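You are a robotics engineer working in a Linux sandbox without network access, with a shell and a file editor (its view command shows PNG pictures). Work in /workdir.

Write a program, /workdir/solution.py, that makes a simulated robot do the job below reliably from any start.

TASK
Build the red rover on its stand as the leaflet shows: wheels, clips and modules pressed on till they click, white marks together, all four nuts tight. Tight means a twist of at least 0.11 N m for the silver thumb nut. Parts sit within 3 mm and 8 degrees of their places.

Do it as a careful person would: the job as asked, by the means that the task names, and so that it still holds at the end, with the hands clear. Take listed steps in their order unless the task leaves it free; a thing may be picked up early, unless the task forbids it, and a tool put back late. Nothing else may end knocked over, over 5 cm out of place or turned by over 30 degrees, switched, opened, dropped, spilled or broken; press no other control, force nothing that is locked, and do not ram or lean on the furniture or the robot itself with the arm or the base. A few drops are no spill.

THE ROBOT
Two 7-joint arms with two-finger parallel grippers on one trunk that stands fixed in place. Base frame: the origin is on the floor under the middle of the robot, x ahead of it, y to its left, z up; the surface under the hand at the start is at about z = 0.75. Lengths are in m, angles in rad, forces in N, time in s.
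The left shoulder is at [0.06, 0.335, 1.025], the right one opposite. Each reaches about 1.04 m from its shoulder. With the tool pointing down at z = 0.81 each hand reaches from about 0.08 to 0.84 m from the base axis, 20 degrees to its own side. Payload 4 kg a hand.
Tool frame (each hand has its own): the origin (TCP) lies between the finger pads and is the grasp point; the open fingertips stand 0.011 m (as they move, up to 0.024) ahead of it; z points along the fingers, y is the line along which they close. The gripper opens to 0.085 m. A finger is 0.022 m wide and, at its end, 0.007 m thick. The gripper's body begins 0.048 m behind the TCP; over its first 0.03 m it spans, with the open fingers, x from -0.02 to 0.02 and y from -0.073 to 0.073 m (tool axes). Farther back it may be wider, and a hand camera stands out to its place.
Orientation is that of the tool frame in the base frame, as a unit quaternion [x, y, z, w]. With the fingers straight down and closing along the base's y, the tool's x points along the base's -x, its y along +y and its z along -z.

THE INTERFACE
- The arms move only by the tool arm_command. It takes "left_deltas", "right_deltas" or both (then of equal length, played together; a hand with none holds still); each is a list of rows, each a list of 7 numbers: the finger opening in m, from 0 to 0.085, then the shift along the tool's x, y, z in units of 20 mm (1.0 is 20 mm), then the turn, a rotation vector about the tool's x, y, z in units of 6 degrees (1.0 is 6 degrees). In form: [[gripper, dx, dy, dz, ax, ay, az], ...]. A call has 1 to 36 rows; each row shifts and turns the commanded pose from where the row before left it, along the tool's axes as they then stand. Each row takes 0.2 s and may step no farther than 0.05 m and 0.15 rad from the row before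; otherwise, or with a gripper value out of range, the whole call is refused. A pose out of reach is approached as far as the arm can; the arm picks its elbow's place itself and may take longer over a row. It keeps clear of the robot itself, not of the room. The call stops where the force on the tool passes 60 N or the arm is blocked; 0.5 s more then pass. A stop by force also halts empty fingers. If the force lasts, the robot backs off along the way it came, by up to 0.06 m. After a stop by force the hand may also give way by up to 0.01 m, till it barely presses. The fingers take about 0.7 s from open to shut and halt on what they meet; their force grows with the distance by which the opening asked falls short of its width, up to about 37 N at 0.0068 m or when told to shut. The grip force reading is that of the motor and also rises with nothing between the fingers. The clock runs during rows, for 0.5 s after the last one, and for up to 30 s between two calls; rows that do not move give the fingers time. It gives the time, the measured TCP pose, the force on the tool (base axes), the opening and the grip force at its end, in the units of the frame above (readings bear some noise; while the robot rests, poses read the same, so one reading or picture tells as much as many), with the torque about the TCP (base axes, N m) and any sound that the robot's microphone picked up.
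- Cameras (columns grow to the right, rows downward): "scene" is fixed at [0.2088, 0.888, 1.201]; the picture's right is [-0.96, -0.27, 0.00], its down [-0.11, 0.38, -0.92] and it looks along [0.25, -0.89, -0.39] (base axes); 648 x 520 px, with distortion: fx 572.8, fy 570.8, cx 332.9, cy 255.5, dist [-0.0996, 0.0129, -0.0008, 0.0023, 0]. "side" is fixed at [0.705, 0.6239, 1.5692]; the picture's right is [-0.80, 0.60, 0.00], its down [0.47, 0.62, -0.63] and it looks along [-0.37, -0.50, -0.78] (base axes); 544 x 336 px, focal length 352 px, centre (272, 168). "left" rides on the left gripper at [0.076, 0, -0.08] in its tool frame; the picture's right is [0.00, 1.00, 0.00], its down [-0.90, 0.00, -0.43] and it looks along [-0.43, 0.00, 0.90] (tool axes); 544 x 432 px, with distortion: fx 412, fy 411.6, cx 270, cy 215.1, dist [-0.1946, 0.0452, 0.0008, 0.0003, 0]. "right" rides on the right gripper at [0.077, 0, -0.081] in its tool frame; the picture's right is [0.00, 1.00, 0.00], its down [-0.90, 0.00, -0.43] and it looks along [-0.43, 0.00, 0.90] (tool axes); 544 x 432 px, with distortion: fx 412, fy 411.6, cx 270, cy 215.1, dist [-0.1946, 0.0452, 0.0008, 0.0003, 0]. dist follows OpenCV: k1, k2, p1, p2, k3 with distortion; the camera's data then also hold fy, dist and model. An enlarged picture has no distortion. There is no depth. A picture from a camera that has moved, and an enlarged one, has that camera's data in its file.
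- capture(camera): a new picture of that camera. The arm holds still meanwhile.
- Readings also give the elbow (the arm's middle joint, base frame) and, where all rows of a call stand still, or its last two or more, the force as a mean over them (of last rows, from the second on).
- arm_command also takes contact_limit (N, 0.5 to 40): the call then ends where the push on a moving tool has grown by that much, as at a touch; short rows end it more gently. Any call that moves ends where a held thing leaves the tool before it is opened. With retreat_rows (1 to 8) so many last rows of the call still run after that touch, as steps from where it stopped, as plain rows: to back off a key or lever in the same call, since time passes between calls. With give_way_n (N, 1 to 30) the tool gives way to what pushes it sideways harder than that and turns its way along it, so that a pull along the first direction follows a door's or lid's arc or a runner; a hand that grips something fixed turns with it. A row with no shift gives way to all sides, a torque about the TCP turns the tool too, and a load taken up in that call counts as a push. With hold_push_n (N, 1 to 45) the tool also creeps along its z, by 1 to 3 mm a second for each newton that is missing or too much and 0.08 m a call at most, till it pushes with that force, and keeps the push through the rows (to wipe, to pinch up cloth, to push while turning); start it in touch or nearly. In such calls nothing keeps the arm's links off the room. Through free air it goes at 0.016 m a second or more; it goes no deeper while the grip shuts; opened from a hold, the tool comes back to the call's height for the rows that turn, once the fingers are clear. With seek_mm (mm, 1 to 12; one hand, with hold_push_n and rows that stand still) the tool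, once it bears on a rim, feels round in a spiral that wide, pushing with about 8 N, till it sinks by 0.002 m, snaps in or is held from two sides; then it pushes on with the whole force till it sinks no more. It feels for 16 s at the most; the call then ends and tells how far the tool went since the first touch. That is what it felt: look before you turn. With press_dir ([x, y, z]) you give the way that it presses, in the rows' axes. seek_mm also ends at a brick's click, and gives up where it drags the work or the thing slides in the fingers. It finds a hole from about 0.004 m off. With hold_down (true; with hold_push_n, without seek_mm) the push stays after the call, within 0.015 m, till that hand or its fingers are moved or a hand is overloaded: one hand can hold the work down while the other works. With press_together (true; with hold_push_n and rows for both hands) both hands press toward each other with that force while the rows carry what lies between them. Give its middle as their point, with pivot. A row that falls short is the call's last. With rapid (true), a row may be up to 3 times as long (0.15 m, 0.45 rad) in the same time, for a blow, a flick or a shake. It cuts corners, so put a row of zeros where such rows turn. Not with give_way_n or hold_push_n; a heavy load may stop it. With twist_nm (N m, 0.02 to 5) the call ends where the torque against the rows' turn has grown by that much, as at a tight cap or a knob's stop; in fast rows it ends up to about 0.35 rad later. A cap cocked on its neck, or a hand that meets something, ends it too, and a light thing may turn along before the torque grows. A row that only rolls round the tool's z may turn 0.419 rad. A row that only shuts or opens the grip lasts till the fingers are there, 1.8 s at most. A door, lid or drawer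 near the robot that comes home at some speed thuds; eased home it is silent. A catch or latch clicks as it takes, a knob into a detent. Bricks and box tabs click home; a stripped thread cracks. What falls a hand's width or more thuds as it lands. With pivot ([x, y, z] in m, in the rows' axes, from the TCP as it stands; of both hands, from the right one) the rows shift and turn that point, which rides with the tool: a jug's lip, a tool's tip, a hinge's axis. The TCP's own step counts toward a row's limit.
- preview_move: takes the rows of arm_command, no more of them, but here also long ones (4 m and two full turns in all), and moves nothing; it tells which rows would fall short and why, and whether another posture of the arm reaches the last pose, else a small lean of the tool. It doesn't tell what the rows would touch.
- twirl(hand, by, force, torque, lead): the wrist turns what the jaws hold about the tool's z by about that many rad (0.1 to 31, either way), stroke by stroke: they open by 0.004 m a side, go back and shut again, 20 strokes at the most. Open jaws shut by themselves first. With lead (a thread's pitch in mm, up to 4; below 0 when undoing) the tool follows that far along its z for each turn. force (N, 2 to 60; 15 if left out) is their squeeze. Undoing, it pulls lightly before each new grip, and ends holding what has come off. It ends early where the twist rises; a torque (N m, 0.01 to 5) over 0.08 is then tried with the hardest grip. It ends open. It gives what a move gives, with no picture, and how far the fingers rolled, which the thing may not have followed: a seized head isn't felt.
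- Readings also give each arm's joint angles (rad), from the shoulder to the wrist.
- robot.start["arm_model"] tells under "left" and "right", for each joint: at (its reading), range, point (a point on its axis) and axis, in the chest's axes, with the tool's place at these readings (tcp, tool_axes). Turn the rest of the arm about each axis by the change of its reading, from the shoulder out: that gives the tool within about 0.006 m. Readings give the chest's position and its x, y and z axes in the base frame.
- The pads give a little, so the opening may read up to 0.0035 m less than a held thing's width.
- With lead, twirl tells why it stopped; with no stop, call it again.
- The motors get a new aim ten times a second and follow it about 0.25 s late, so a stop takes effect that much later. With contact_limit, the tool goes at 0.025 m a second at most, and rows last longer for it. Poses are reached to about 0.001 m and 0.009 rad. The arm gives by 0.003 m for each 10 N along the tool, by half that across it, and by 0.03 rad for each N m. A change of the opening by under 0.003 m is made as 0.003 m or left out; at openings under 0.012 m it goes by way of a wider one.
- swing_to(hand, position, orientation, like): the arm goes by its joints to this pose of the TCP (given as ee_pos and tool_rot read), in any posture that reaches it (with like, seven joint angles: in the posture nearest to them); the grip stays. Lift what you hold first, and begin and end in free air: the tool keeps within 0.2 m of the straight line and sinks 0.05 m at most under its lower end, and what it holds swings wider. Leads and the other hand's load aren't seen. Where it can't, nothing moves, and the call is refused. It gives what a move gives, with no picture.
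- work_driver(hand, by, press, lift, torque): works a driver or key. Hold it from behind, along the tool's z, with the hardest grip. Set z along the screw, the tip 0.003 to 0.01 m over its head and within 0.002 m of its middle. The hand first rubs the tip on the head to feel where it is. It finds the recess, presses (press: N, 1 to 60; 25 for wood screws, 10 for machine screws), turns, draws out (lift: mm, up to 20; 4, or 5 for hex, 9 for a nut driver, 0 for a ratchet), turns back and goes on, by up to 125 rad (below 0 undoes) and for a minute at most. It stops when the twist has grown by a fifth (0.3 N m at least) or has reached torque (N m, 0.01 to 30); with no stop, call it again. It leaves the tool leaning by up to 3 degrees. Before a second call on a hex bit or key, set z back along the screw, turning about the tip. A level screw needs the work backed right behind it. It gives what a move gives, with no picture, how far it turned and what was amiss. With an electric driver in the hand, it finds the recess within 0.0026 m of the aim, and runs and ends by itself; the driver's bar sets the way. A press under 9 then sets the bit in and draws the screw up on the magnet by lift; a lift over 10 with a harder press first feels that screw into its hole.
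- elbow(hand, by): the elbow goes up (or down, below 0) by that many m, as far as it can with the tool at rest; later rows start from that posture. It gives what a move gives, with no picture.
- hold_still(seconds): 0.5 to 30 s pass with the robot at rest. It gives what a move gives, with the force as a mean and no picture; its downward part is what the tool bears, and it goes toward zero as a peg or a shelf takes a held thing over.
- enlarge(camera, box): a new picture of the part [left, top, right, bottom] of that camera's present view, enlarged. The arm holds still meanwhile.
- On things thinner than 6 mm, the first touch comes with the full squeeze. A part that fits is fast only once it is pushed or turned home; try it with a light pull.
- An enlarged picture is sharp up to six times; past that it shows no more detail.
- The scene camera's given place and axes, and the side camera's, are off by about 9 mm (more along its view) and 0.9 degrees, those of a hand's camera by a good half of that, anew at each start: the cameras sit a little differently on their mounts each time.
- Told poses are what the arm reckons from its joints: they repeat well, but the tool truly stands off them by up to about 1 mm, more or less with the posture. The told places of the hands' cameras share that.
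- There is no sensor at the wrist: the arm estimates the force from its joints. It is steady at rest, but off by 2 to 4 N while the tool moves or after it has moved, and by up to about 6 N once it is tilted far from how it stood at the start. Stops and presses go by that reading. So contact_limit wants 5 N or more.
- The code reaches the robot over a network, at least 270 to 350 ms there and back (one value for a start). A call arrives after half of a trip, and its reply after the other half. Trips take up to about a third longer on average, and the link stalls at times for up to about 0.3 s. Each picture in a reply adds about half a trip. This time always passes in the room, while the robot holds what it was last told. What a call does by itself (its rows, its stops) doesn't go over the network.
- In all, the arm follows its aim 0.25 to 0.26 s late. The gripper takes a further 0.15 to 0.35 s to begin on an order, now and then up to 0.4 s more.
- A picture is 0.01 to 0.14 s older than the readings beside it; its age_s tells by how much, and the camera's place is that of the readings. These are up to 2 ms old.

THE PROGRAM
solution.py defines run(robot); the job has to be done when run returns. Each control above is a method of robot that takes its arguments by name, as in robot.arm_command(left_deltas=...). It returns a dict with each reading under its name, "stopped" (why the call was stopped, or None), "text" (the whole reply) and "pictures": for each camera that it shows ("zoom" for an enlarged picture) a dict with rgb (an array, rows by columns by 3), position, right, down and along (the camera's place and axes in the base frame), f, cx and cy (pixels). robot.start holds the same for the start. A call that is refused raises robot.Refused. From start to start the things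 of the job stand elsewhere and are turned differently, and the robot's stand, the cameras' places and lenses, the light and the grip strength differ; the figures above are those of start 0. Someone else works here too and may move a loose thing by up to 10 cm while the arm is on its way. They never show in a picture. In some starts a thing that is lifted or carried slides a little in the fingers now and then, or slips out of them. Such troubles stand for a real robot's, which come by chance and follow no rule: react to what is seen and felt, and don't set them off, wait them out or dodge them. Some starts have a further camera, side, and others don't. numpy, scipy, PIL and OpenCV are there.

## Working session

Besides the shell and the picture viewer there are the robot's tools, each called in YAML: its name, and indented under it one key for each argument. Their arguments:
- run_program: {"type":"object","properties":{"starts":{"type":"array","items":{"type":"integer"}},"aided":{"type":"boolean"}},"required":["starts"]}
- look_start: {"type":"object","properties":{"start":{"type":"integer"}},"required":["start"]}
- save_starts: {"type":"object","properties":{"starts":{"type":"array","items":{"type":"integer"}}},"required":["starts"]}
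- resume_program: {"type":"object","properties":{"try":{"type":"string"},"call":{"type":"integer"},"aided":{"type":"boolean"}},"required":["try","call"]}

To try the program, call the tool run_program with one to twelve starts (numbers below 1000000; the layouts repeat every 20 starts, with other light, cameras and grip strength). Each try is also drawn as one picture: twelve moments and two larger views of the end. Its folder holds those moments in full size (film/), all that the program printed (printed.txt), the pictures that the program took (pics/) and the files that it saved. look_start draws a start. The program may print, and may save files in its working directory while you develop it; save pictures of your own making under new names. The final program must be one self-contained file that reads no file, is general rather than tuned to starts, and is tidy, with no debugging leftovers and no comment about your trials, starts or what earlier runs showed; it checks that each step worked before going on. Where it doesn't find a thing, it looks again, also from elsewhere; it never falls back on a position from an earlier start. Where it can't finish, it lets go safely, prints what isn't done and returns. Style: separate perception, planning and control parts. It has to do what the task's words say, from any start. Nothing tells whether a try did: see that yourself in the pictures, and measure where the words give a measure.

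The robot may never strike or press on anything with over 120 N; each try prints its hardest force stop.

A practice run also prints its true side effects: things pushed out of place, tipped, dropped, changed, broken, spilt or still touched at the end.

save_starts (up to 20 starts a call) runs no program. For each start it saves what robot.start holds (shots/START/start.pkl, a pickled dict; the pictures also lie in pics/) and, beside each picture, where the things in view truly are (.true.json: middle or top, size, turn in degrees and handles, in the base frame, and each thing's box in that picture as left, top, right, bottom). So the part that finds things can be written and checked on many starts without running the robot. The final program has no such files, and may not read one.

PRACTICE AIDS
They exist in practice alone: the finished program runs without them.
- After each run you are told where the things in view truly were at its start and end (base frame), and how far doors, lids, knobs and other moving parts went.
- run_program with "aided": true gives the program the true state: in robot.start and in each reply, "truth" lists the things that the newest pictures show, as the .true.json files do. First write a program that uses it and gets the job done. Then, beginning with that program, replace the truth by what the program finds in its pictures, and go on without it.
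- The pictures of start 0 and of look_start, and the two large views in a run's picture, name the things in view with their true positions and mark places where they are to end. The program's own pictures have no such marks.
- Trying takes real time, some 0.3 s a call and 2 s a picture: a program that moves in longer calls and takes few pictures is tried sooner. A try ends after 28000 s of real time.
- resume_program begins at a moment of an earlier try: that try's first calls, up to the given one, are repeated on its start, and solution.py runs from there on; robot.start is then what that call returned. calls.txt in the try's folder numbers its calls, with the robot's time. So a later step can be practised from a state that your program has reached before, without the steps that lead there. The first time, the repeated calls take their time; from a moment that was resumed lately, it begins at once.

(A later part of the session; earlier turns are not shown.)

```bash
cd /workdir && cat src/b_models.py; cat dev/lg.sh dev/spy.py dev/e1.py dev/e2.py
```

```text
from a_base import *


# ======================================================================================
# Models: the gripper, the kit and the leaflet's steps (lengths in mm)
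# ======================================================================================

BARE, RED, YELLOW, BLUE, ORANGE, GREEN, CYAN, BLACK, WHITE, STEEL, GREY, HOLE = range(12)

PAD_HALF_WIDTH = 11 * MM
PAD_LENGTH = 37 * MM
FULLY_OPEN = 0.085
CAMERA_IN_TOOL = pose([0.0768, 0, -0.0815], rot(-0.4448 * Y) @ rot(90 * DEG * Z))


def fingertip(opening):
    """How far the fingertips stand ahead of the TCP at this opening."""
    return math.sqrt(0.05715 ** 2 - (opening / 2 - 0.0058) ** 2) - 0.03285


def finger_pieces(opening):
    w, tip = opening / 2 / MM, fingertip(opening) / MM
    joint = (60.5 + 7.5 * min(1.0, w / 28), -61 - 27 * (w / 42.5) ** 1.1)
    links = [(w + 1, tip - 38, 13.5), (w + 15, tip - 38, 13.5), (w + 27, tip - 41, 13.5), (w + 31, tip - 49, 18),
             (w + 1, tip - 50, 18), (*joint, 19.5), (joint[0] - 8, joint[1] - 8, 19.5), (6, -78, 19.5)]
    pieces = []
    for s in (-1, 1):
        pieces += [box((-11, 11), (s * w, s * (w + 7.3)), (tip - 38, tip), BLACK),
                   box((-8.5, 8.5), (s * (w + 7), s * (w + 13.5)), (tip - 40, tip - 6), BLACK),
                   (np.array([(e * x, s * y, z) for y, z, x in links for e in (-1, 1)]), BLACK)]
    return pieces


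@functools.cache
def fingers(opening_mm):
    return Solid(finger_pieces(opening_mm * MM))


def hand_solids(opening, T):
    """The hand as (solid, pose) pairs."""
    return [(solid, T) for solid in (fingers(round(opening / MM)), PALM, WRIST)]


def open_pad_pieces():
    """The pads of the open hand as its camera sees them."""
    corner = [(6 + 5 * math.cos(a), 6.05 + 5 * math.sin(a)) for a in np.arange(0, 91, 22.5) * DEG]
    profile = [(side * x, z) for x, z in [(11, -26.5), *corner] for side in (-1, 1)]
    return [(np.array([(x, side * y, z) for x, z in profile for y in span]), paint)
            for span, paint in (((42.83, 44.3), BLACK), ((44.3, 49.4), GREY)) for side in (-1, 1)]


OPEN_PADS = Solid(open_pad_pieces())
PAD_LINKS = Solid([box((-14, 12), (s * 36, s * 60), (-45, -27.5), BLACK) for s in (-1, 1)])
PALM = Solid([
    (np.array([(e * x, s * y, z) for x, y, z in ((20, 18, -48), (20, 42, -78), (20, 42, -102))
               for e in (-1, 1) for s in (-1, 1)], float), BLACK),
    disc(39, (-135, -97), BLACK, sides=10),
    box((-55, -30), (-30, 30), (-119, -81), BLACK),
    (np.array([(x, y, z) for x, z in ((98, -102), (86, -77), (60, -89), (73, -115), (36, -123), (36, -110))
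               for y in (-15, 15)], float), BLACK),
    box((30, 80), (-48, 48), (-166, -131), WHITE)])
WRIST = Solid([disc(50, (-355, -133), WHITE, sides=10)])

LEAD_IN = (1.45, 1.55)
STUDS = [(x, y) for x in (-86, 86) for y in (-48, 48)]
MOTOR_SEAT, CLIP_SEAT, AXLE = (-33.5, 46, 11.2), (-36, 46, 0), (-55, 66, 11.2)
BATTERY_SEAT, LINE_SEAT = 22, 82
CONTROLLER_SEAT, BEACON_SEAT, SONAR_SEAT = -52, 42, 83
SPACER_LENGTH, DECK_THICKNESS, STUD_HEIGHT = 42, 4, 54.4
TRAY_HALF, TRAY_LEVEL, BENCH_LEVEL, BENCH_FRONT, STAND_FRONT = (140, 420), -25.4, -30.4, 183, 49


def mark(x, half_y, top):
    return box(x, (-half_y, half_y), (top - 0.3, top + 0.2), WHITE)


def chassis_pieces():
    pieces = [box((-100, 100), (-63, 63), (-4, 0), RED, 0.5), mark((92.4, 96.7), 6.1, 0)]
    pieces += socket(BATTERY_SEAT, 34.4, 17.4, 2.4, 6.9, LEAD_IN, BLACK)
    pieces += socket(LINE_SEAT, 6.4, 22.4, 2.4, 5.9, LEAD_IN, BLACK)
    x, y, _ = MOTOR_SEAT
    for side, end in itertools.product((-1, 1), repeat=2):
        pieces.append(wall(0, x + end * 33, x + end * 35.9, (side * (y - 12.4), side * (y + 12.4)), 8.6, LEAD_IN, BLACK))
        pieces += [wall(1, side * y + end * 9.8, side * y + end * 12.4, span, 5.7, LEAD_IN, BLACK)
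                   for span in ((x - 33, -42.9), (-29.1, -13.1))]
    for at in STUDS:
        pieces += [disc(2.35, (0, 41.2), GREY, at=(*at, 0), sides=16),
                   lathe([(2.5, 41.2), (2.5, 52.7), (1.5, STUD_HEIGHT)], STEEL, at=(*at, 0), sides=16)]
    return pieces


def motor_pieces():
    at = (AXLE[0] - MOTOR_SEAT[0], 0, 0)
    return [box((-32.5, 4.6), (-11.2, 11.2), (-9.5, 9.5), YELLOW, 2),
            box((4.5, 9.5), (-11.2, 11.2), (-9.5, 9.5), YELLOW, 1.1),
            box((9.5, 27.5), (-10.4, 10.4), (-8.6, 8.6), STEEL, 3.8),
            box((27.5, 32.5), (-11.2, 11.2), (-9.5, 9.5), BLACK, 1.1),
            disc(4.6, (9.5, 19.6), WHITE, at=at, sides=16),
            lathe([(2.7, 19.6), (2.7, 28.4), (1.7, 29.5)], WHITE, at=at, sides=16)]


def clip_pieces():
    legs = [wall(1, s * 9.8, s * 12.8, (-6, 6), 0, (1.25, 2), BLUE, foot=-23)[0] * (1, 1, -1) for s in (-1, 1)]
    return [box((-6, 6), (-12.8, 12.8), (23, 28), BLUE, 1.1)] + [(leg, BLUE) for leg in legs]


def wheel_pieces():
    return [lathe([(26, 0), (28.1, 2.4), (28.1, 19.6), (26, 22)], BLACK, sides=32),
            disc(20, (-0.02, 22.02), YELLOW, sides=32)]


def battery_pieces():
    return [box((-34, 34), (-17, 17), (0, 22), BLACK), box((-25, 25), (-14, 14), (21, 22.1), CYAN)]


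def line_sensor_pieces():
    pieces = [box((-6, 6), (-22, 22), (0, 12), BLACK), box((-8, 8), (-24, 24), (12, 14), GREEN), mark((3.5, 7.8), 7, 14)]
    return pieces + [box((-5.5, 1.7), (y - 3.6, y + 3.6), (14, 18.6), BLUE, 0.7) for y in (-15, 0, 15)]


def spacer_pieces():
    return [disc(6.5, (0, SPACER_LENGTH), WHITE), disc(2.9, (-0.02, SPACER_LENGTH + 0.02), HOLE, sides=16)]


def nut_pieces():
    return [disc(6, (0, 5), STEEL), disc(11, (5, 14), STEEL), disc(2.8, (-0.02, 14.02), HOLE, sides=16)]


def deck_pieces():
    pieces = [box((-100, 100), (-63, 63), (-DECK_THICKNESS, 0), BLACK), box((-7, 7), (-25, 25), (0, 20), ORANGE, 2.9),
              mark((92.2, 96.5), 6.1, 0), mark((-27.7, -23.4), 6.1, 0),
              disc(13.1, (0, 6), GREY, at=(BEACON_SEAT, 0, 0))]
    pieces += socket(CONTROLLER_SEAT, 20.4, 25.4, 2.4, 6, LEAD_IN, GREY)
    pieces += socket(SONAR_SEAT, 5.4, 18.4, 2.4, 6, LEAD_IN, GREY)
    return pieces + [disc(3.7, (-1, 0.02), HOLE, at=(*at, 0), sides=16) for at in STUDS]


def beacon_pieces():
    return [disc(10, (0, 10.5), BLACK), lathe([(10, 10.5), (10, 26), (8.4, 30.5), (3.6, 33.7)], ORANGE)]


def sonar_pieces():
    pieces = [box((-5, 5), (-18, 18), (0, 8), BLACK), box((-5, 3), (-22.5, 22.5), (8, 29), BLUE, 1.2),
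              mark((-1, 3.1), 7, 29)]
    for y in (-13, 13):
        pieces += [disc(8.05, (3, 12), STEEL, at=(0, y, 18.8), axis=0, sides=16),
                   disc(6.55, (3, 12.1), BLACK, at=(0, y, 18.8), axis=0, sides=16)]
    return pieces


def controller_pieces():
    return [box((-20, 20), (-25, 25), (0, 10.4), BLACK), box((-22, 22), (-27.5, 27.5), (10.4, 12), BLUE),
            box((-9, 5), (-7, 7), (12, 14), BLACK), box((-21.5, -10.5), (9, 21), (12, 18), STEEL, 0.8),
            mark((17.1, 21.2), 7, 12)]


def tray_groups():
    """The tray's rim, rails, pegs and holder and the stand, in the frame of the chassis."""
    (x, y), floor = TRAY_HALF, TRAY_LEVEL
    rims = [[box(*spans, (BENCH_LEVEL, floor + 4), GREY)] for s in (-1, 1)
            for spans in (((s * (x - 3), s * x), (-y, y)), ((-x, x), (s * (y - 3), s * y)))]
    rails = [box((-75, 75), (at - 4, at + 4), (floor, floor + 11), GREY) for at in (295, 365)]
    pegs = [disc(2.4, (floor, floor + 11), BLACK, at=(*at, 0), sides=8)
            for at in itertools.product((-100.5, -48.5), (-335, -285))]
    holder = [(points + (0, 232, floor), paint) for points, paint in socket(107.6, 6, 19, 2, 4, (0.5, 0.5), GREY)]
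    stand = [box((-100, 100), (-63, 63), (floor, -4), BLACK)]
    for s in (-1, 1):
        stand += [box((s * 100.5, s * 107), span, (floor, -1), BLACK) for span in ((-41, -19), (19, 41))]
        stand += [box(span, (s * 63.5, s * 69), (floor, -1), BLACK) for span in ((-99, -81), (31, 49))]
    return [*rims, rails, pegs, holder, stand]


def leaflet_pieces():
    sheet = [(x, y, z) for y in (-210, 210) for x, z in ((0, 5), (-3, 3), (-149, 265), (-152, 263))]
    prop = [(x, y, z) for y in (-170, 170) for x, z in ((-3, 0), (-130, 225), (-190, 0))]
    return [(np.array(sheet, float), WHITE), (np.array(prop, float), WHITE)]


CHASSIS = Solid(chassis_pieces())
TRAY = [Solid(group) for group in tray_groups()]
TRAY_FLOOR = Solid([box(*((-half, half) for half in TRAY_HALF), (BENCH_LEVEL, TRAY_LEVEL), GREY)])
LEAFLET = Solid(leaflet_pieces())
LEAFLET_BERTH = Solid([(np.vstack([points + 12 * np.array(way) for way in itertools.product((-1, 1), repeat=3)]), paint)
                       for points, paint in leaflet_pieces()])
LEAFLET_SHEET = Solid(leaflet_pieces()[:1])


@dataclass(eq=False)
class Kind:
    """A sort of part.

    `paint` is the colour to look for, `fold` the number of its like turns about its z (0: any),
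    `ups` those of its axes that usually point up, and each of `faces` a pair of sides to grip:
    the axis across them and their spans along x, y and z (mm).
    """
    name: str
    pieces: list
    paint: int
    fold: int
    ups: list
    faces: list
    two_ended: bool = False

    def __post_init__(self):
        self.solid = Solid(self.pieces)
        self.shaded = Solid([(points, GREY if paint == WHITE else paint) for points, paint in self.pieces])

    def twins(self):
        """The moves that leave the part as it was."""
        count = self.fold or 24
        turns = [turn(Z * 2 * math.pi * k / count) for k in range(count)]
        flip = pose(2 * self.solid.middle * Z, rot(math.pi * Y))
        return np.array(turns + [T @ flip for T in turns if self.two_ended])

    def squared(self, T):
        """The same placing; a round part is rolled about its axis till its y lies level."""
        return T if self.fold or abs(T[2, 2]) > 0.996 else T @ turn(math.atan2(T[2, 1], T[2, 0]) * Z)

    def tipped(self, A, B):
        """The least angle between the part's up at pose A and at pose B."""
        if not self.fold:
            a, b = (math.acos(np.clip(T[2, 2], -1, 1)) for T in (A, B))
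            return min(abs(a - b), abs(math.pi - a - b) if self.two_ended else math.pi)
        return math.acos(np.clip(((A @ self.twins)[:, 2, :3] @ B[2, :3]).max(), -1, 1))

    def rests(self):
        """The poses in which the part can lie on the level z = 0, the usual ones first."""
        hull = ConvexHull(self.solid.vertices)
        volumes = [ConvexHull(points).volume for points, _ in self.pieces]
        centre = np.average([points.mean(0) for points, _ in self.pieces], 0, volumes) * MM
        normals, depths = hull.equations[:, :3], -(hull.equations @ np.r_[centre, 1])
        feet = centre + normals * depths[:, None]
        steady = (feet @ normals.T + hull.equations[:, 3]).max(1) < 1e-6
        rests = []
        for up in [*self.ups, *-normals[steady][np.argsort(depths[steady])]]:
            R = Rotation.align_vectors([Z], [up])[0].as_matrix()
            T = pose(-(R @ self.solid.middle) * (1, 1, 0) - Z * (self.solid.vertices @ R[2]).min(), R)
            bears = np.ptp(self.solid.vertices[apply(T, self.solid.vertices)[:, 2] < 0.3 * MM] @ R[:2].T, axis=0)
            if all(self.tipped(T, other) > 20 * DEG for other in rests) and (
                    len(rests) < len(self.ups) or not self.fold or bears.min() > 4 * MM):
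                rests.append(T)
        return rests

    def turns_of(self, rest, step):
        """The rest, turned on the level into each of its unlike positions."""
        like = sum(np.allclose((rest @ twin)[2, :3], rest[2, :3], atol=0.02) for twin in self.twins)
        count = 1 if not self.fold and abs(rest[2, 2]) > 0.99 else round(2 * math.pi / like / step)
        return [turn(Z * 2 * math.pi * k / like / count) @ rest for k in range(count)]


MOTOR = Kind("motor", motor_pieces(), YELLOW, 1, [Z],
             [(0, (-32.5, 32.5), (-9.5, 9.5), (-8, 8)), (1, (-30, 9), (-11.2, 11.2), (-7.5, 7.5)),
              (2, (-14, 9), (-9.5, 9.5), (-9.5, 9.5))])
CLIP = Kind("clip", clip_pieces(), BLUE, 2, [X, Z],
            [(1, (-6, 6), (-12.8, 12.8), (4, 27)), (0, (-6, 6), (-12, 12), (23, 27)), (2, (-6, 6), (11, 12.8), (0, 28)),
             (2, (-6, 6), (-12.8, -11), (0, 28))])
WHEEL = Kind("wheel", wheel_pieces(), YELLOW, 0, [Z],
             [(1, (-1, 1), (-28.1, 28.1), (2, 20)), (2, (-25, 25), (-8, 8), (0, 22))])
LINE_SENSOR = Kind("line sensor", line_sensor_pieces(), BLUE, 1, [Z],
                   [(0, (-8, 8), (-22, 22), (12, 14)), (1, (-8, 8), (-24, 24), (12, 14))])
BATTERY = Kind("battery", battery_pieces(), CYAN, 2, [Z], [(axis, (-34, 34), (-17, 17), (0, 22)) for axis in range(3)])
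SPACER = Kind("spacer", spacer_pieces(), WHITE, 0, [Z],
              [(1, (-1, 1), (-6.5, 6.5), (0, SPACER_LENGTH)), (2, (-5, 5), (-4, 4), (0, SPACER_LENGTH))], two_ended=True)
DECK = Kind("deck", deck_pieces(), ORANGE, 1, [Z],
            [(0, (-7, 7), (-22, 22), (3, 17)), (1, (-4, 4), (-25, 25), (3, 17))])
NUT = Kind("nut", nut_pieces(), STEEL, 0, [Z], [(1, (-1, 1), (-11, 11), (5, 14))])
BEACON = Kind("beacon", beacon_pieces(), ORANGE, 0, [Z, X],
              [(1, (-1, 1), (-10, 10), (0, 26)), (2, (-2, 2), (-2, 2), (0, 33.7))])
SONAR = Kind("sonar", sonar_pieces(), BLUE, 1, [X, Z],
             [(1, (-4, 2), (-22.5, 22.5), (9, 28)), (1, (-4, 12), (-22, 22), (16, 22)),
              (0, (-5, 12), (-9, 9), (13, 25)), (2, (-4, 2), (-17, 17), (0, 29))])
CONTROLLER = Kind("controller", controller_pieces(), BLUE, 1, [Z],
                  [(axis, (-22, 22), (-27.5, 27.5), (10.4, 12)) for axis in range(2)])
KIT = {DECK: 1, WHEEL: 2, BATTERY: 1, MOTOR: 2, CONTROLLER: 1, LINE_SENSOR: 1, SONAR: 1, BEACON: 1,
       CLIP: 2, SPACER: 4, NUT: 4}
LAID, PRESSED, SCREWED = "laid", "pressed", "screwed"


class Seat:
    """A part's place on the chassis: it goes in `depth` mm along `way`, into the part in seat `on`, if any.

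    A seat is `steadied` where a push on it would shift the stand or tip the chassis over the stand's front.
    """

    def __init__(self, kind, at, depth, fixing, rotation=None, way=-Z, on=None):
        self.kind, self.fixing, self.way, self.on = kind, fixing, way, on
        self.T, self.depth = pose(np.array(at) * MM, rotation), depth * MM
        self.sideways = way[2] > -0.5
        self.steadied = self.sideways or at[0] > STAND_FRONT


def leaflet_steps():
    """The seats that each step of the leaflet fills."""
    sides = [(np.array([1, side, 1]), rot(-side * 90 * DEG * X)) for side in (-1, 1)]
    level = SPACER_LENGTH + DECK_THICKNESS
    motors = [Seat(MOTOR, MOTOR_SEAT * mirror, 8.6, LAID, outward) for mirror, outward in sides]
    deck = Seat(DECK, (0, 0, level), STUD_HEIGHT - SPACER_LENGTH, LAID)
    return [motors,
            [Seat(CLIP, CLIP_SEAT * mirror, 22.4, PRESSED) for mirror, _ in sides],
            [Seat(WHEEL, AXLE * mirror, 10, PRESSED, outward, -outward[:, 2], motor)
             for (mirror, outward), motor in zip(sides, motors)],
            [Seat(LINE_SENSOR, (LINE_SEAT, 0, 0), 6, PRESSED), Seat(BATTERY, (BATTERY_SEAT, 0, 0), 7, LAID)],
            [Seat(SPACER, (*at, 0), STUD_HEIGHT, LAID) for at in STUDS],
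            [deck],
            [Seat(NUT, (*at, level), STUD_HEIGHT - level, SCREWED) for at in STUDS],
            *([Seat(kind, (x, 0, level), 6, PRESSED, on=deck)]
              for kind, x in ((BEACON, BEACON_SEAT), (SONAR, SONAR_SEAT), (CONTROLLER, CONTROLLER_SEAT)))]
#!/bin/bash
# lg.sh run [from_call [to_call]] : condensed log
awk -v a=${2:-0} -v b=${3:-99999} '/^[0-9]+ /{n=$1} n>=a && n<=b' /workdir/runs/$1*/log.txt | grep -v "swing [LR] t.*g[0-9]* *$\|op85 .*g0 *$\|captu\|^      err" | sed -E "s/'(hold_push_n|press_dir|contact_limit|seek_mm)'/\1/g; s/arm_c //; s/ +/ /g; s/press_dir: \[[^]]*\]//; s/it sank and bears again, or is held from two sides/SANK/; s/tool went since the first touch/went/" | cut -c1-${W:-230}
# ---- development harness (never part of the final program) ----
import pickle as _pk, time as _tm, traceback as _tb, base64 as _b64, builtins as _bi
np.set_printoptions(precision=1, suppress=True, linewidth=200)
_LOG = open('log.txt', 'w', buffering=1)
_FITS = open('fits.pkl', 'wb')
def log(*a): _bi.print(*a, file=_LOG)
def print(*a):
    log('##', *a)
    if not str(a[0]).startswith(' '): _bi.print(*a)
def _tl(T): return '%.0f' % (math.acos(min(1, -T[2, 2])) / DEG) + ('^' if T[2, 0] > .1 else 'v' if T[2, 0] < -.1 else '')
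def _short(s):
    return re.sub(r'; the commanded pose.*| \((left|right) hand\)', '', s).replace('the force on the tool changed by as much as was asked', 'TOUCH')
class Spy:
    def __init__(self, robot, n0=0):
        self._r, self.n, self.start, self.Refused, self.pics = robot, n0, robot.start, robot.Refused, 0
    def __getattr__(self, name):
        f = getattr(self._r, name)
        def call(**k):
            side = k.get('hand') or k.get('camera') or ('left' if 'left_deltas' in k else 'right')
            self.n += 1
            try: r = f(**k)
            except self.Refused as x:
                log(self.n, name, side, 'REFUSED', str(x)[:200]); raise
            opts = {a: (np.round(np.array(b, float), 2).tolist()) for a, b in k.items() if a not in ('hand', 'camera', 'position', 'orientation', 'like') and 'deltas' not in a}
            s = ''
            if name == 'arm_command':
                rows = np.array(k[side + '_deltas']); s = 'x%d op%.0f d%s ' % (len(rows), rows[0, 0] / MM, rows[:, 1:4].sum(0) * 20)
            if side + '_ee_pos' in r:
                s += 't%.0f p%s F%s w%.1f g%.0f' % (r['clock'], np.array(r[side + '_ee_pos']) / MM, np.array(r[side + '_wrist_force']), r[side + '_grip_width'] / MM, r[side + '_grip_force'])
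            extra = [l for l in r['text'].split('\n') if l.strip() and not l.startswith(('clock', 'left_', 'right_', 'chest', 'left joints', 'right joints')) and l != r['stopped']] if name != 'capture' else []
            if name == 'capture': self.pics += 1; s += 'pic%d' % self.pics
            if name != 'hold_still' or extra: log(self.n, name[:5], side[0].upper(), s, opts or '', _short(r['stopped'] or ''), ' / '.join(extra)[:400])
            return r
        return call
def _keep(tag, view, items):
    v = view.with_pixels(view.rgb)
    v.__class__ = _Plain; d = dict(v.__dict__)
    d['blockers'] = [(next(o for o in range(90) if fingers(o) is s), T) for s, T in view.blockers]
    if tag == 'pic': view.no = SPY.n; d['rgb'] = cv2.imencode('.png', d['rgb'])[1]
    else: d['rgb'] = None
    _pk.dump((tag, view.no, d, items), _FITS); _FITS.flush()
class _Plain: pass
def _wrap():
    g = globals()
    def sight_(kind, T, view, *a, f=sight):
        r = f(kind, T, view, *a); log('   sight', kind.name, '%.2f' % r[0], twist_between(T, r[1]) * 1e3); _keep('sight', view, [(kind.name, T), (kind.name, r[1])]); return r
    def held_(kind, T, view, tool, f=sight_held):
        r = f(kind, T, view, tool); log('   held', kind.name, '%.2f' % r[0], 'tool axes', (twist_between(T, r[1]).reshape(2, 3) @ tool[:3, :3]).ravel() * 1e3); _keep('held', view, [(kind.name, T), (kind.name, r[1])]); return r
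    def seat_(seat, goal, view, *a, f=seen_seat):
        r = f(seat, goal, view, *a); log('   seat', twist_between(goal, r) * 1e3); return r
    def in_seat(seat, views, bench, others, raised=0.0, f=seen_in_seat):
        r = f(seat, views, bench, others, raised)
        if not raised: log('   inspect', seat.kind.name, '%.2f' % r[0], twist_between(bench.place_of(seat), r[1]) * 1e3); _keep('inspect', views[-1], [(seat.kind.name, r[1])])
        return r
    def tray(views, bench, f=tray_motion):
        r = f(views, bench)
        if not np.allclose(r, np.eye(4)): log('   TRAY', twist_between(bench.chassis, r @ bench.chassis) * 1e3)
        return r
    def parts(kind, count, views, bench, f=find_parts, **k):
        t = _tm.time(); r = f(kind, count, views, bench, **k)
        log('   find', kind.name, 'any' * k.get('any_rest', 0), 'near' * (k['radius'] < 1), 'ROVER' * ('levels' in k), *['| %.2f %s up%s' % (s, apply(T, kind.solid.middle) / MM, T[2, :3]) for s, T in r], '%.0fs' % (_tm.time() - t)); return r
    g.update(seen_in_seat=in_seat, tray_motion=tray, find_parts=parts)
    g.update(sight=sight_, sight_held=held_, seen_seat=seat_)
    def next_move(self, seats, f=Planner.next_move):
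        _save(); t = _tm.time(); m = f(self, seats)
        if m.cost < math.inf: log(f"=== {m.part.kind.name} {'seat %s' % (m.seat.T[:3, 3] / MM) if m.seat else 'STAGE'} {'RL'[m.hand]} cost {m.cost:.1f} w{m.width/MM:.0f} open{np.array(m.openings)/MM} {_tl(m.start@m.grip)}>{_tl(m.goal@m.grip)} from {m.start[:3,3]/MM} to {m.goal[:3,3]/MM} ({_tm.time()-t:.0f}s)")
        return m
    Planner.next_move = next_move
    def move(self, *goals, f=Arm.move, **k):
        r = f(self, *goals, **k); e = twist_between(goals[-1], self.T) * 1e3
        if k or np.abs(e[:3]).max() > 1.5: log('      err', e)
        return r
    Arm.move = move
    for name in ('lay', 'press', 'set_on_thread'):
        def home(self, f=getattr(Fitting, name)):
            r = f(self); log('   FIT', self.seat.kind.name, r, 'missing %.1f' % (self.missing / MM), 'off', (self.arm.T[:3, 3] - self.tool[:3, 3]) / MM); return r
        setattr(Fitting, name, home)
    def holding_pose(self, chain, hand, f=Planner.holding_pose):
        T = f(self, chain, hand)
        if T is not None: log('   holder z', T[:3, 2] * 10, 'x', T[:3, 0] * 10, 'gap %.0f' % (1e3 * min(s.distance(apply(inv(W) @ T, BODY_CLOUD)).min() for s, W in hand)))
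        return T
    Planner.holding_pose = holding_pose
    def report(self, setback, f=Builder.report):
        f(self, setback); self.fails = getattr(self, 'fails', 0) + 1
        if self.fails >= FAILS: raise SystemExit
    Builder.report = report
    def capture(self, f=Arm.capture):
        v = f(self); _keep('pic', v, []); return v
    Arm.capture = capture
_STATES = {}
def _save():
    B = BUILDER; seats = [s for st in B.steps for s in st]; b = B.bench
    _STATES[SPY.n] = dict(chassis=b.chassis, tray=b.tray, leaflet=b.leaflet, centre=B.scout.centre,
        parts=[dict(p.__dict__, kind=p.kind.name, seat=seats.index(p.seat) if p.seat else None) for p in b.parts],
        arms=[dict(correction=a.correction, bias=a.bias, opening=a.opening, parked=a.parked) for a in B.scout.arms], start={k: v for k, v in START.items() if k in ('arm_model', 'chest position', 'chest axes')})
    _pk.dump(_STATES, open('states.pkl', 'wb'))
def _restore(B, S):
    seats = [s for st in B.steps for s in st]; b = B.scout.bench = Bench(S['chassis']); b.tray, b.leaflet, B.scout.centre = S['tray'], S['leaflet'], S['centre']
    for p, d in zip(b.parts, S['parts']): p.__dict__.update(d, kind=p.kind, seat=None if d['seat'] is None else seats[d['seat']])
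    for a, d in zip(B.scout.arms, S['arms']): a.__dict__.update(d); a.note(SPY.start)
    B.scout.planner = Planner(b, [a.chain for a in B.scout.arms])
FAILS = 2
RESUME = None
_run = run
def run(robot):
    global SPY, START, Builder, red_spot
    S = RESUME and _pk.loads(_b64.b64decode(RESUME[1]))
    SPY = Spy(robot, RESUME[0] if S else 0); _wrap()
    if S:
        SPY.start = {'pictures': {}, **S['start'], **robot._r.hold_still(seconds=.5)} if False else {'pictures': {}, **SPY.hold_still(seconds=.5), **S['start']}
        red_spot = lambda views: S['centre']
    START = SPY.start
    class B(Builder):
        def __init__(self, robot):
            global BUILDER
            super().__init__(robot); BUILDER = self
            if S: _restore(self, S)
    Builder = B
    t = _tm.time()
    try: _run(SPY)
    except BaseException:
        log(_tb.format_exc()); _bi.print('CRASH', _tb.format_exc()[-400:])
    finally:
        import resource; log('real %.0f s, cpu %.0f s, rss %.0f' % (_tm.time() - t, _tm.process_time(), resource.getrusage(0).ru_maxrss / 1e3))
FAILS = 10
FAILS = 16
_wrap0 = _wrap
def _wrap():
    _wrap0()
    rng = np.random.default_rng(int(abs(SPY.start['left_ee_pos'][0]) * 1e4) + SEED); left = [5]
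    def drop(arm, why):
        left[0] -= 1
        log('## DROP', arm.load.part.kind.name, why, apply(arm.T @ arm.load.T, arm.load.part.kind.solid.middle) / MM)
        arm.set_fingers(min(FULLY_OPEN, arm.load.width + 8 * MM)); arm.set_fingers(0); arm.rest()
    def travel(self, goal, relief, stops=None, f=Arm.travel):
        if not (self.load and left[0] and rng.random() < 0.22): return f(self, goal, relief, stops)
        mode = rng.choice(['lift', 'mid', 'end', 'end'])
        way = self.way_to(goal, relief)
        if mode == 'lift' or not way: self.rise(rng.uniform(.02, .09))
        elif mode == 'mid':
            self.move(way[0]); q = self.q + rng.uniform(.3, .9) * (self.chain.solve(way[1])[0][0] - self.q)
            self.swing(shifted(self.chain.forward(q)[0][0], self.bias), q)
        else: f(self, goal, relief, way)
        self.parked = False
        drop(self, mode)
        return f(self, goal, relief)
    Arm.travel = travel
    def tighten(self):
        self.arm.unload(); self.arm.set_fingers(self.load.width + 8 * MM)
    Fitting.tighten = tighten
    def inspect(self, arm, part, seat, f=Builder.inspect):
        if seat.fixing != SCREWED: return f(self, arm, part, seat)
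        part.T, part.seat = shifted(self.bench.place_of(seat), 4 * MM * Z), seat
    Builder.inspect = inspect
SEED = 0
```

```bash
cd /workdir && grep -n "===\|##\|FIT" runs/024_start36/log.txt | cut -c1-220 | head -60
```

```text
56:=== motor seat [-33.5  46.   11.2] R cost 4.2 w65 open[77. 70.] 30^>60v from [ 598.6 -366.3  764.5] to [ 543.2 -226.2  791.4] (1s)
69:## DROP motor end [ 543.3 -235.8  833.9]
73:## Trying again: the motor has left the fingers.
86:=== motor seat [-33.5  46.   11.2] R cost 1.7 w19 open[31. 27.] 24>0 from [ 543.8 -228.1  794.1] to [ 543.2 -226.2  791.4] (1s)
106:   FIT motor True missing 0.2 off [ 0.  -0.1  0.2]
112:=== motor seat [-33.5 -46.   11.2] R cost 4.7 w65 open[77. 70.] 45^>45v from [593.2 -50.7 764.2] to [ 543.3 -134.2  791.4] (0s)
135:   FIT motor True missing 0.0 off [ 0.4 -0.   0. ]
141:=== clip seat [-36. -46.   0.] R cost 6.2 w26 open[37.6 33.6] 45^>45v from [ 431.6 -414.1  761.1] to [ 545.8 -134.2  780.2] (1s)
171:   FIT clip False missing -8.1 off [-1.7 -0.  -8.1]
193:   FIT clip False missing 12.2 off [ 1.7  2.  12.2]
215:   FIT clip False missing 8.9 off [-3.7  6.   8.9]
231:   FIT clip False missing 10.1 off [-1.6  1.2 10.1]
242:## Trying again: the clip would not go in.
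243:=== clip seat [-36. -46.   0.] R cost 6.2 w26 open[37.6 33.6] 45^>45v from [ 431.8 -414.6  760.1] to [ 545.8 -134.2  780.2] (0s)
248:## Trying again: the clip is not where it was.
258:=== clip seat [-36. -46.   0.] R cost 6.3 w26 open[37.6 33.6] 45^>45v from [ 440.2 -412.7  760.7] to [ 545.8 -134.2  780.2] (0s)
289:   FIT clip False missing 19.9 off [-0.6  2.4 19.9]
305:   FIT clip False missing 20.3 off [-0.3  2.4 20.3]
321:   FIT clip False missing 19.7 off [-1.2  1.2 19.7]
337:   FIT clip False missing 19.2 off [-1.5  0.1 19.2]
348:## Trying again: the clip would not go in.
349:=== clip STAGE R cost 6.4 w26 open[37.6 33.6] 30v>60^ from [ 440.2 -412.3  760.8] to [454.8  69.8 754.8] (3s)
369:=== clip seat [-36. -46.   0.] R cost 0.8 w26 open[37.6 33.6] 0>0 from [454.4  69.8 754.6] to [ 545.8 -134.2  780.2] (1s)
397:   FIT clip False missing 21.0 off [ 0.4  1.4 21. ]
413:   FIT clip False missing 19.8 off [-1.1  2.5 19.8]
429:   FIT clip False missing 19.7 off [ 0.9  2.9 19.7]
445:   FIT clip False missing 19.0 off [-1.7  5.5 19. ]
456:## Trying again: the clip would not go in.
457:=== clip seat [-36. -46.   0.] R cost 0.8 w26 open[37.6 33.6] 0>0 from [454.7  69.4 754.8] to [ 545.8 -134.2  780.2] (0s)
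468:## DROP clip lift [454.8  69.3 848.7]
472:## Trying again: the clip has left the fingers.
483:=== clip seat [-36. -46.   0.] R cost 0.8 w26 open[37.6 33.6] 0>0 from [455.   69.9 754.7] to [ 545.8 -134.2  780.2] (0s)
510:   FIT clip False missing 20.0 off [-0.4  1.9 20. ]
526:   FIT clip False missing 19.5 off [-3.5  5.6 19.5]
542:   FIT clip False missing 19.0 off [ 0.3  2.7 19. ]
558:   FIT clip False missing 18.8 off [-0.8  1.  18.8]
569:## Trying again: the clip would not go in.
570:=== clip seat [-36. -46.   0.] L cost 2.2 w26 open[37.6 33.6] 30^>30^ from [455.   70.2 755.2] to [ 545.8 -134.2  780.2] (1s)
597:   FIT clip False missing 20.6 off [-1.   0.4 20.6]
619:   FIT clip False missing 19.8 off [-2.9  8.2 19.8]
635:   FIT clip False missing 7.4 off [-3.5 -1.9  7.4]
651:   FIT clip False missing 7.3 off [-4.  -2.2  7.3]
662:## Trying again: the clip would not go in.
663:=== clip seat [-36. -46.   0.] L cost 2.3 w26 open[37.6 33.6] 30^>30^ from [455.   71.  754.6] to [ 545.8 -134.2  780.2] (1s)
690:   FIT clip False missing 8.6 off [ 0.2 -1.   8.6]
706:   FIT clip False missing 7.6 off [-2.4 -3.2  7.6]
722:   FIT clip False missing 7.8 off [-2.  -1.8  7.8]
738:   FIT clip False missing 7.7 off [-4.1 -0.7  7.7]
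741:## DROP clip lift [ 542.5 -135.6  843.7]
745:## Trying again: the clip would not go in.
758:=== clip seat [-36. -46.   0.] R cost 3.0 w26 open[37.6 33.6] 0>15v from [ 540.5 -133.7  789.2] to [ 545.8 -134.2  780.2] (0s)
787:   FIT clip False missing 8.3 off [ 0.4 -0.2  8.3]
802:   FIT clip False missing 8.1 off [ 2.9 -1.6  8.1]
818:   FIT clip False missing 7.8 off [3.2 1.2 7.8]
834:   FIT clip False missing 7.6 off [3.3 1.3 7.6]
844:## Trying again: the clip would not go in.
845:=== clip seat [-36. -46.   0.] R cost 3.0 w26 open[37.6 33.6] 1>15v from [ 540.8 -133.6  789.4] to [ 545.8 -134.2  780.2] (0s)
850:## Trying again: the clip is not where it was.
890:=== clip STAGE R cost 8.1 w28 open[40. 36.] 0>0 from [352.4  40.2 755.8] to [442.7  62.8 760.8] (20s)
902:## DROP clip mid [399.4  44.5 796.5]
```

```bash
cd /workdir && grep -n "===\|##\|FIT" runs/024_start35/log.txt | cut -c1-220 | head -50
```

```text
56:=== motor seat [-33.5 -46.   11.2] L cost 4.6 w65 open[77. 70.] 30v>60^ from [ 357.1 -102.2  759.4] to [ 543.7 -134.2  791.7] (2s)
79:   FIT motor True missing 0.7 off [0.4 0.1 0.7]
85:=== motor STAGE L cost 6.1 w65 open[77. 73.] 45^>45v from [596.3  62.3 764.7] to [475.6 119.9 766.3] (3s)
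103:=== motor seat [-33.5  46.   11.2] R cost 0.7 w19 open[31. 27.] 0>0 from [476.  120.  766.4] to [ 543.6 -226.2  791.7] (0s)
115:## Trying again: the motor has left the fingers.
126:=== motor seat [-33.5  46.   11.2] R cost 0.7 w19 open[31. 27.] 0>0 from [475.3 115.1 766.2] to [ 543.6 -226.2  791.7] (0s)
136:## DROP motor lift [475.1 124.8 828.1]
140:## Trying again: the motor has left the fingers.
151:=== motor seat [-33.5  46.   11.2] R cost 0.7 w19 open[31. 27.] 0>0 from [475.4 112.2 766.2] to [ 543.6 -226.2  791.7] (0s)
161:## DROP motor lift [474.3 121.9 828.1]
165:## Trying again: the motor has left the fingers.
176:=== motor seat [-33.5  46.   11.2] R cost 0.7 w19 open[31. 27.] 0>0 from [475.3 111.7 766.2] to [ 543.6 -226.2  791.7] (0s)
197:   FIT motor True missing 0.7 off [ 0.6 -0.5  0.7]
203:=== clip seat [-36. -46.   0.] R cost 1.3 w26 open[37.6 33.6] 13>0 from [ 647.8 -409.2  753.4] to [ 546.2 -134.2  780.5] (1s)
226:   FIT clip True missing 0.6 off [-0.5 -0.4  0.6]
232:=== clip STAGE L cost 7.5 w26 open[37.6 33.6] 30v>60^ from [360.4  56.7 756. ] to [475.6 129.9 755.1] (2s)
245:## DROP clip mid [421.2  85.2 796.2]
249:## Trying again: the clip has left the fingers.
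259:=== clip seat [-36.  46.   0.] L cost 6.6 w26 open[37.6 33.6] 45^>45v from [417.8  92.9 761. ] to [ 546.1 -226.2  780.5] (0s)
285:   FIT clip False missing -9.1 off [-2.2  0.5 -9.1]
296:   FIT clip False missing -6.8 off [-0.7  0.1 -6.8]
307:   FIT clip False missing -6.9 off [-0.7  0.5 -6.9]
318:   FIT clip False missing -6.9 off [-0.9  0.3 -6.9]
333:## Trying again: the clip would not go in.
343:=== clip seat [-36.  46.   0.] L cost 6.7 w26 open[37.6 33.6] 45^>45v from [419.9  90.6 761. ] to [ 546.1 -226.2  780.5] (0s)
371:   FIT clip False missing 4.9 off [-0.8 -2.1  4.9]
383:   FIT clip False missing -1.2 off [-2.  -3.4 -1.2]
400:   FIT clip False missing 5.5 off [-1.5  2.2  5.5]
421:   FIT clip False missing -5.3 off [-2.5 -1.7 -5.3]
426:## DROP clip mid [556.9 -22.1 838.8]
430:## Trying again: the clip would not go in.
443:=== clip STAGE R cost 6.4 w26 open[37.6 33.6] 30v>60^ from [577.9   7.6 761. ] to [ 734.9 -420.5  750.1] (2s)
465:=== clip seat [-36.  46.   0.] R cost 0.9 w26 open[37.6 33.6] 0>0 from [ 734.8 -419.8  750.6] to [ 546.1 -226.2  780.5] (1s)
481:## DROP clip end [ 545.8 -227.5  850.6]
486:## Trying again: the clip has left the fingers.
499:=== clip seat [-36.  46.   0.] R cost 5.3 w26 open[37.6 33.6] 30^>30^ from [ 575.7 -262.2  755.1] to [ 546.1 -226.2  780.5] (0s)
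537:## Trying again: the clip did not click.
538:=== clip seat [-36.  46.   0.] R cost 2.5 w26 open[37.6 33.6] 2>0 from [ 546.4 -227.7  773.3] to [ 546.1 -226.2  780.5] (0s)
544:## Trying again: the clip is not where it was.
558:=== clip seat [-36.  46.   0.] R cost 1.0 w26 open[37.6 33.6] 3>0 from [ 444.4 -163.6  783.1] to [ 546.1 -226.2  780.5] (0s)
572:## Trying again: the clip has left the fingers.
587:=== clip seat [-36.  46.   0.] R cost 0.9 w26 open[37.6 33.6] 11v>0 from [ 444.  -164.3  786.7] to [ 546.1 -226.2  780.5] (0s)
621:   FIT clip False missing 4.1 off [0.6 0.7 4.1]
654:## Trying again: the clip did not click.
655:=== clip seat [-36.  46.   0.] R cost 1.5 w26 open[37.6 33.6] 2>0 from [ 546.2 -227.6  778.7] to [ 546.1 -226.2  780.5] (0s)
677:   FIT clip False missing 26.7 off [ 0.1 -0.  26.7]
689:## Trying again: the clip would not go in.
690:=== clip seat [-36. -46.   0.] R cost 1.4 w26 open[37.6 33.6] 0>0 from [ 546.2 -134.2  780.5] to [ 546.2 -134.2  780.5] (1s)
696:## Trying again: the clip is not where it was.
751:=== clip seat [-36. -46.   0.] L cost 2.4 w26 open[37.6 33.6] 30v>45^ from [ 445.2 -308.4  784.4] to [ 546.2 -134.2  780.5] (0s)
```

```bash
cd /workdir && W=250 dev/lg.sh 024_start36 141 200; echo; W=250 dev/lg.sh 024_start35 259 300
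```

```text
141 R x1 op0 d[0. 0. 0.] t407 p[ 465.1 -406.7 784.8] F[-0.4 1.3 0.6] w25.5 g37 
142 R x1 op0 d[ 10.6 -0. -10.6] t408 p[ 464.8 -406.6 800.2] F[-0.2 1. -2. ] w25.5 g37 
143 swing_to right REFUSED it found no way there; nothing moved
145 swing_to right REFUSED it found no way there; nothing moved
 held clip 0.43 tool axes [-0.2 -0.2 -0.1 1.2 3.2 -2.9]
 seat [ 0.2 -0.4 0.5 -0.2 0.3 -0.7]
150 R x2 op0 d[21.8 -0.1 20.7] t427 p[ 521.4 -133.9 840.8] F[ 1.1 1.2 -0.6] w25.5 g37 
 held clip 0.42 tool axes [ 0. 0. 0.1 -1.5 8.6 1.1]
 seat [-0. -0.1 0.3 0. 0.2 -0.3]
153 R x1 op0 d[ 0.2 -0.6 0.1] t431 p[ 521.2 -135. 840.4] F[1.3 1.9 0.3] w25.5 g37 
154 R x1 op0 d[19.1 0.2 18.7] t432 p[ 522.1 -134.5 815.7] F[0.1 1.2 3.8] w25.5 g37 {contact_limit: 10.0} 
155 R x6 op0 d[0. 0. 0.] t434 p[ 521.1 -134.1 814.7] F[-4.3 -0.6 24.7] w25.5 g36 {hold_push_n: 22.0, } 
156 R x6 op0 d[0. 0. 0.] t436 p[ 519.8 -134.6 806.4] F[-3.6 0.5 30.2] w25.5 g37 {hold_push_n: 34.0, } 
 FIT clip False missing -8.1 off [-1.7 -0. -8.1]
158 R x1 op0 d[-25.7 0.1 -23. ] t439 p[ 519.8 -134.3 840.9] F[ 0.1 1. -4.1] w25.5 g37 
 held clip 0.07 tool axes [ 0. 0.1 0.1 1.8 1.6 -1.1]
 seat [-0.1 -0.2 0.1 -0.2 -0.7 -0.5]
161 R x1 op0 d[-0.7 -0.7 1.9] t443 p[ 521.6 -135.5 840.8] F[ 1.5 1.3 -0.8] w25.5 g37 
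162 R x1 op0 d[19.4 -0. 18.7] t444 p[ 521.9 -135.2 837. ] F[ 0.8 1.2 -0.9] w25.5 g36 {contact_limit: 10.0} stopped in row 1: TOUCH 
163 R x3 op0 d[0. 0. 0.] t446 p[ 522. -135.2 833.1] F[-0.4 0.5 5.2] w25.5 g37 {hold_push_n: 12.0, } 
165 R x1 op0 d[14.5 -0. 13.9] t448 p[ 522.1 -134.8 833.9] F[1.5 0.9 0.2] w25.5 g36 {contact_limit: 10.0} stopped in row 1: TOUCH 
166 R x3 op0 d[0. 0. 0.] t450 p[ 522. -134.8 832.7] F[0.1 2.1 7.6] w25.5 g37 {hold_push_n: 12.0, } 
168 R x3 op0 d[0. 0. 0.] t467 p[ 521.3 -134.9 827.1] F[ 1.4 1.5 -0.6] w25.5 g37 {hold_push_n: 12.0, , seek_mm: 3.0} stopped in row 3: SANK the right went: [-0.0011, -0.0007, -0.0057]
170 R x1 op0 d[10.1 -0.1 9.1] t470 p[ 521.8 -134.7 827.3] F[ 0.7 1.8 -0.6] w25.5 g37 {contact_limit: 10.0} stopped in row 1: TOUCH 
171 R x3 op0 d[0. 0. 0.] t471 p[ 521.8 -134.4 826.5] F[0. 1.2 8.3] w25.5 g37 {hold_push_n: 12.0, } 
173 R x3 op0 d[0. 0. 0.] t490 p[ 523.2 -132.7 826.3] F[-4.3 1. 3.4] w25.5 g37 {hold_push_n: 12.0, , seek_mm: 3.0} the right went: [0.0011, 0.0016, -0.0003]
 FIT clip False missing 12.2 off [ 1.7 2. 12.2]
175 R x1 op0 d[-10.7 0. -9.4] t492 p[ 523.5 -133. 841.3] F[ 0.6 2.2 -2.2] w25.5 g37 
 held clip 0.13 tool axes [ 0. 0. 0.1 -0.7 2.3 -4.4]
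 seat [-0.1 -0.3 0.1 -0.6 -0.8 -0.5]
178 R x1 op0 d[ 1.2 -2.1 -2.1] t496 p[ 521.5 -134.8 841. ] F[ 2.3 0.8 -1.6] w25.5 g37 
179 R x1 op0 d[19.5 -0.1 18.8] t498 p[ 521.3 -133.4 827.2] F[-0.3 3.1 1.1] w25.5 g37 {contact_limit: 10.0} stopped in row 1: TOUCH 
180 R x3 op0 d[0. 0. 0.] t499 p[ 521.3 -133.8 826.8] F[-2.5 2.4 12.4] w25.5 g37 {hold_push_n: 12.0, } 
182 R x1 op0 d[ 9.5 -0.2 8.9] t502 p[ 520.8 -133.7 826.9] F[-0.1 1.8 1.8] w25.5 g37 {contact_limit: 10.0} stopped in row 1: TOUCH 
183 R x3 op0 d[0. 0. 0.] t503 p[ 520.7 -133.4 826.3] F[-4.1 1. 11.8] w25.5 g37 {hold_push_n: 12.0, } 
185 R x3 op0 d[0. 0. 0.] t522 p[ 518.4 -131.1 825. ] F[3.6 2.8 5.5] w25.5 g37 {hold_push_n: 12.0, , seek_mm: 3.0} the right went: [-0.0021, 0.0021, -0.0012]
187 R x1 op0 d[ 8.4 -0.2 7.4] t524 p[ 518.2 -131.1 825. ] F[0.5 0.9 0.5] w25.5 g37 {contact_limit: 10.0} stopped in row 1: TOUCH 
188 R x3 op0 d[0. 0. 0.] t526 p[ 518.2 -130.4 824.3] F[-5.4 -0.1 14.3] w25.5 g37 {hold_push_n: 12.0, } 
190 R x3 op0 d[0. 0. 0.] t544 p[ 517.2 -129. 823.7] F[-2.1 -0.8 8.4] w25.5 g37 {hold_push_n: 12.0, , seek_mm: 3.0} the right went: [-0.0009, 0.0011, -0.0006]
 FIT clip False missing 8.9 off [-3.7 6. 8.9]
192 R x1 op0 d[-13.4 0.3 -11.2] t546 p[ 517. -129.6 841.8] F[ 1.1 0.8 -1.9] w25.5 g36 
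 held clip 0.13 tool axes [ 0.1 -0.1 0.1 -4.9 -2.4 2.6]
 seat [ 0. -0.1 -0. -0.2 -0.1 -0.8]
195 R x1 op0 d[-2.9 -5.5 3.3] t551 p[ 521.5 -134.7 841.6] F[ 1.1 0.3 -1.2] w25.5 g37 
196 R x1 op0 d[19.7 0. 19.2] t553 p[ 521.5 -133.1 826.2] F[0.8 3.9 1.8] w25.5 g37 {contact_limit: 10.0} stopped in row 1: TOUCH 
197 R x3 op0 d[0. 0. 0.] t554 p[ 521.3 -133.2 825.6] F[-3.3 2.6 12.2] w25.5 g36 {hold_push_n: 12.0, } 
199 R x1 op0 d[ 8.6 -0. 8.1] t556 p[ 520.5 -133.2 825.8] F[-0.4 1.9 1.1] w25.5 g37 {contact_limit: 10.0} stopped in row 1: TOUCH 
200 R x3 op0 d[0. 0. 0.] t558 p[ 520.8 -132.9 825.2] F[-4.3 1. 12.9] w25.5 g37 {hold_push_n: 12.0, } 

259 L x1 op0 d[-26. -0.1 -24.2] t663 p[ 519.8 -223.7 837.4] F[-1.7 1.7 -1.2] w25.7 g47 
 held clip 0.02 tool axes [-0. -0. -0. -0.8 1.1 0.7]
 seat [-0. 0.1 -0.1 -0. 0. -0.1]
262 L x1 op0 d[-1.6 -1. 1.3] t668 p[ 521.8 -226.9 840.9] F[-2.2 1.5 0. ] w25.7 g47 
263 L x1 op0 d[19.4 0.2 19.9] t670 p[ 522.4 -226.6 813.2] F[-1.8 -0.7 0.5] w25.7 g48 {contact_limit: 10.0} 
264 L x6 op0 d[0. 0. 0.] t672 p[ 521.2 -226.2 807.3] F[-3.1 2.2 19.1] w25.7 g46 {hold_push_n: 22.0, } 
 FIT clip False missing -6.8 off [-0.7 0.1 -6.8]
266 L x1 op0 d[-23.8 -0.1 -23.2] t674 p[ 521.2 -225. 838. ] F[-0.8 0.5 -3.2] w25.7 g47 
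 held clip 0.03 tool axes [-0. 0. -0. -2.3 0.8 -0.6]
 seat [ 0. -0.1 0.1 -0.2 0.2 -0.1]
269 L x1 op0 d[-0.9 0.3 0.1] t678 p[ 522.3 -225.5 841.6] F[-2. -0.8 -1.6] w25.7 g46 
270 L x1 op0 d[20. 0.1 20.2] t680 p[ 522. -226.3 813. ] F[-1.8 -0.3 -0.4] w25.7 g47 {contact_limit: 10.0} 
271 L x6 op0 d[0. 0. 0.] t682 p[ 521.1 -225.8 807.2] F[-1.1 0.7 19. ] w25.7 g47 {hold_push_n: 22.0, } 
 FIT clip False missing -6.9 off [-0.7 0.5 -6.9]
273 L x1 op0 d[-23.8 -0.1 -23.4] t685 p[ 520.8 -224. 837.8] F[-0.9 0.3 -2.7] w25.7 g47 
 held clip 0.04 tool axes [-0. -0.3 0. 0.3 0.7 3.8]
 seat [-0. 0.1 0. -0. 0. 0.1]
276 L x1 op0 d[-0.5 -0.2 0.4] t689 p[ 521.9 -225.7 840.7] F[-0.7 -1.1 -1.4] w25.7 g47 
277 L x1 op0 d[19.5 0.2 19.5] t691 p[ 521.7 -225.9 813.3] F[-1.5 -1.1 1. ] w25.7 g47 {contact_limit: 10.0} 
278 L x6 op0 d[0. 0. 0.] t693 p[ 520.7 -225.6 807.3] F[-2.7 0.8 19.3] w25.7 g46 {hold_push_n: 22.0, } 
 FIT clip False missing -6.9 off [-0.9 0.3 -6.9]
280 L x1 op0 d[-23.8 -0.2 -23.2] t695 p[ 520.7 -225.6 840. ] F[-1.8 0.4 -0.7] w25.7 g47 
282 L x1 op0 d[-14.4 -0.2 -13.9] t698 p[ 521.6 -225.1 859.1] F[ 0.2 -0.4 -1.2] w25.7 g47 
287 L x1 op0 d[-21.2 0. 21.3] t716 p[435.9 64.5 830.7] F[ 1.3 -1.1 1.7] w25.7 g47 
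 held clip 0.25 tool axes [ -16.4 0.2 0.2 1.4 -214.7 -0.5]
290 L x3 op0 d[-30. -1. 25.2] t721 p[433.2 66.6 827.5] F[-0.6 -1.3 -0.5] w25.7 g47 {contact_limit: 8.0} left hand out of reach, approached as far as the arm can: row 2 (row 2: joint 6 at its end (1 is at the shoulder); short by 0.002 m and 0.07 rad)
291 L x1 op38 d[0. 0. 0.] t722 p[433.3 66.7 827.7] F[-0.5 -1.3 -0.5] w37.2 g0 
292 L x2 op38 d[ 60.8 0.2 -44. ] t723 p[434.6 65.2 838.3] F[ 1.9 -0.9 -0.9] w37.2 g0 left hand out of reach, approached as far as the arm can: row 1 (row 1: joint 6 at its end (1 is at the shoulder); short by 0.027 m and 0.017 rad)
## Trying again: the clip would not go in.
```

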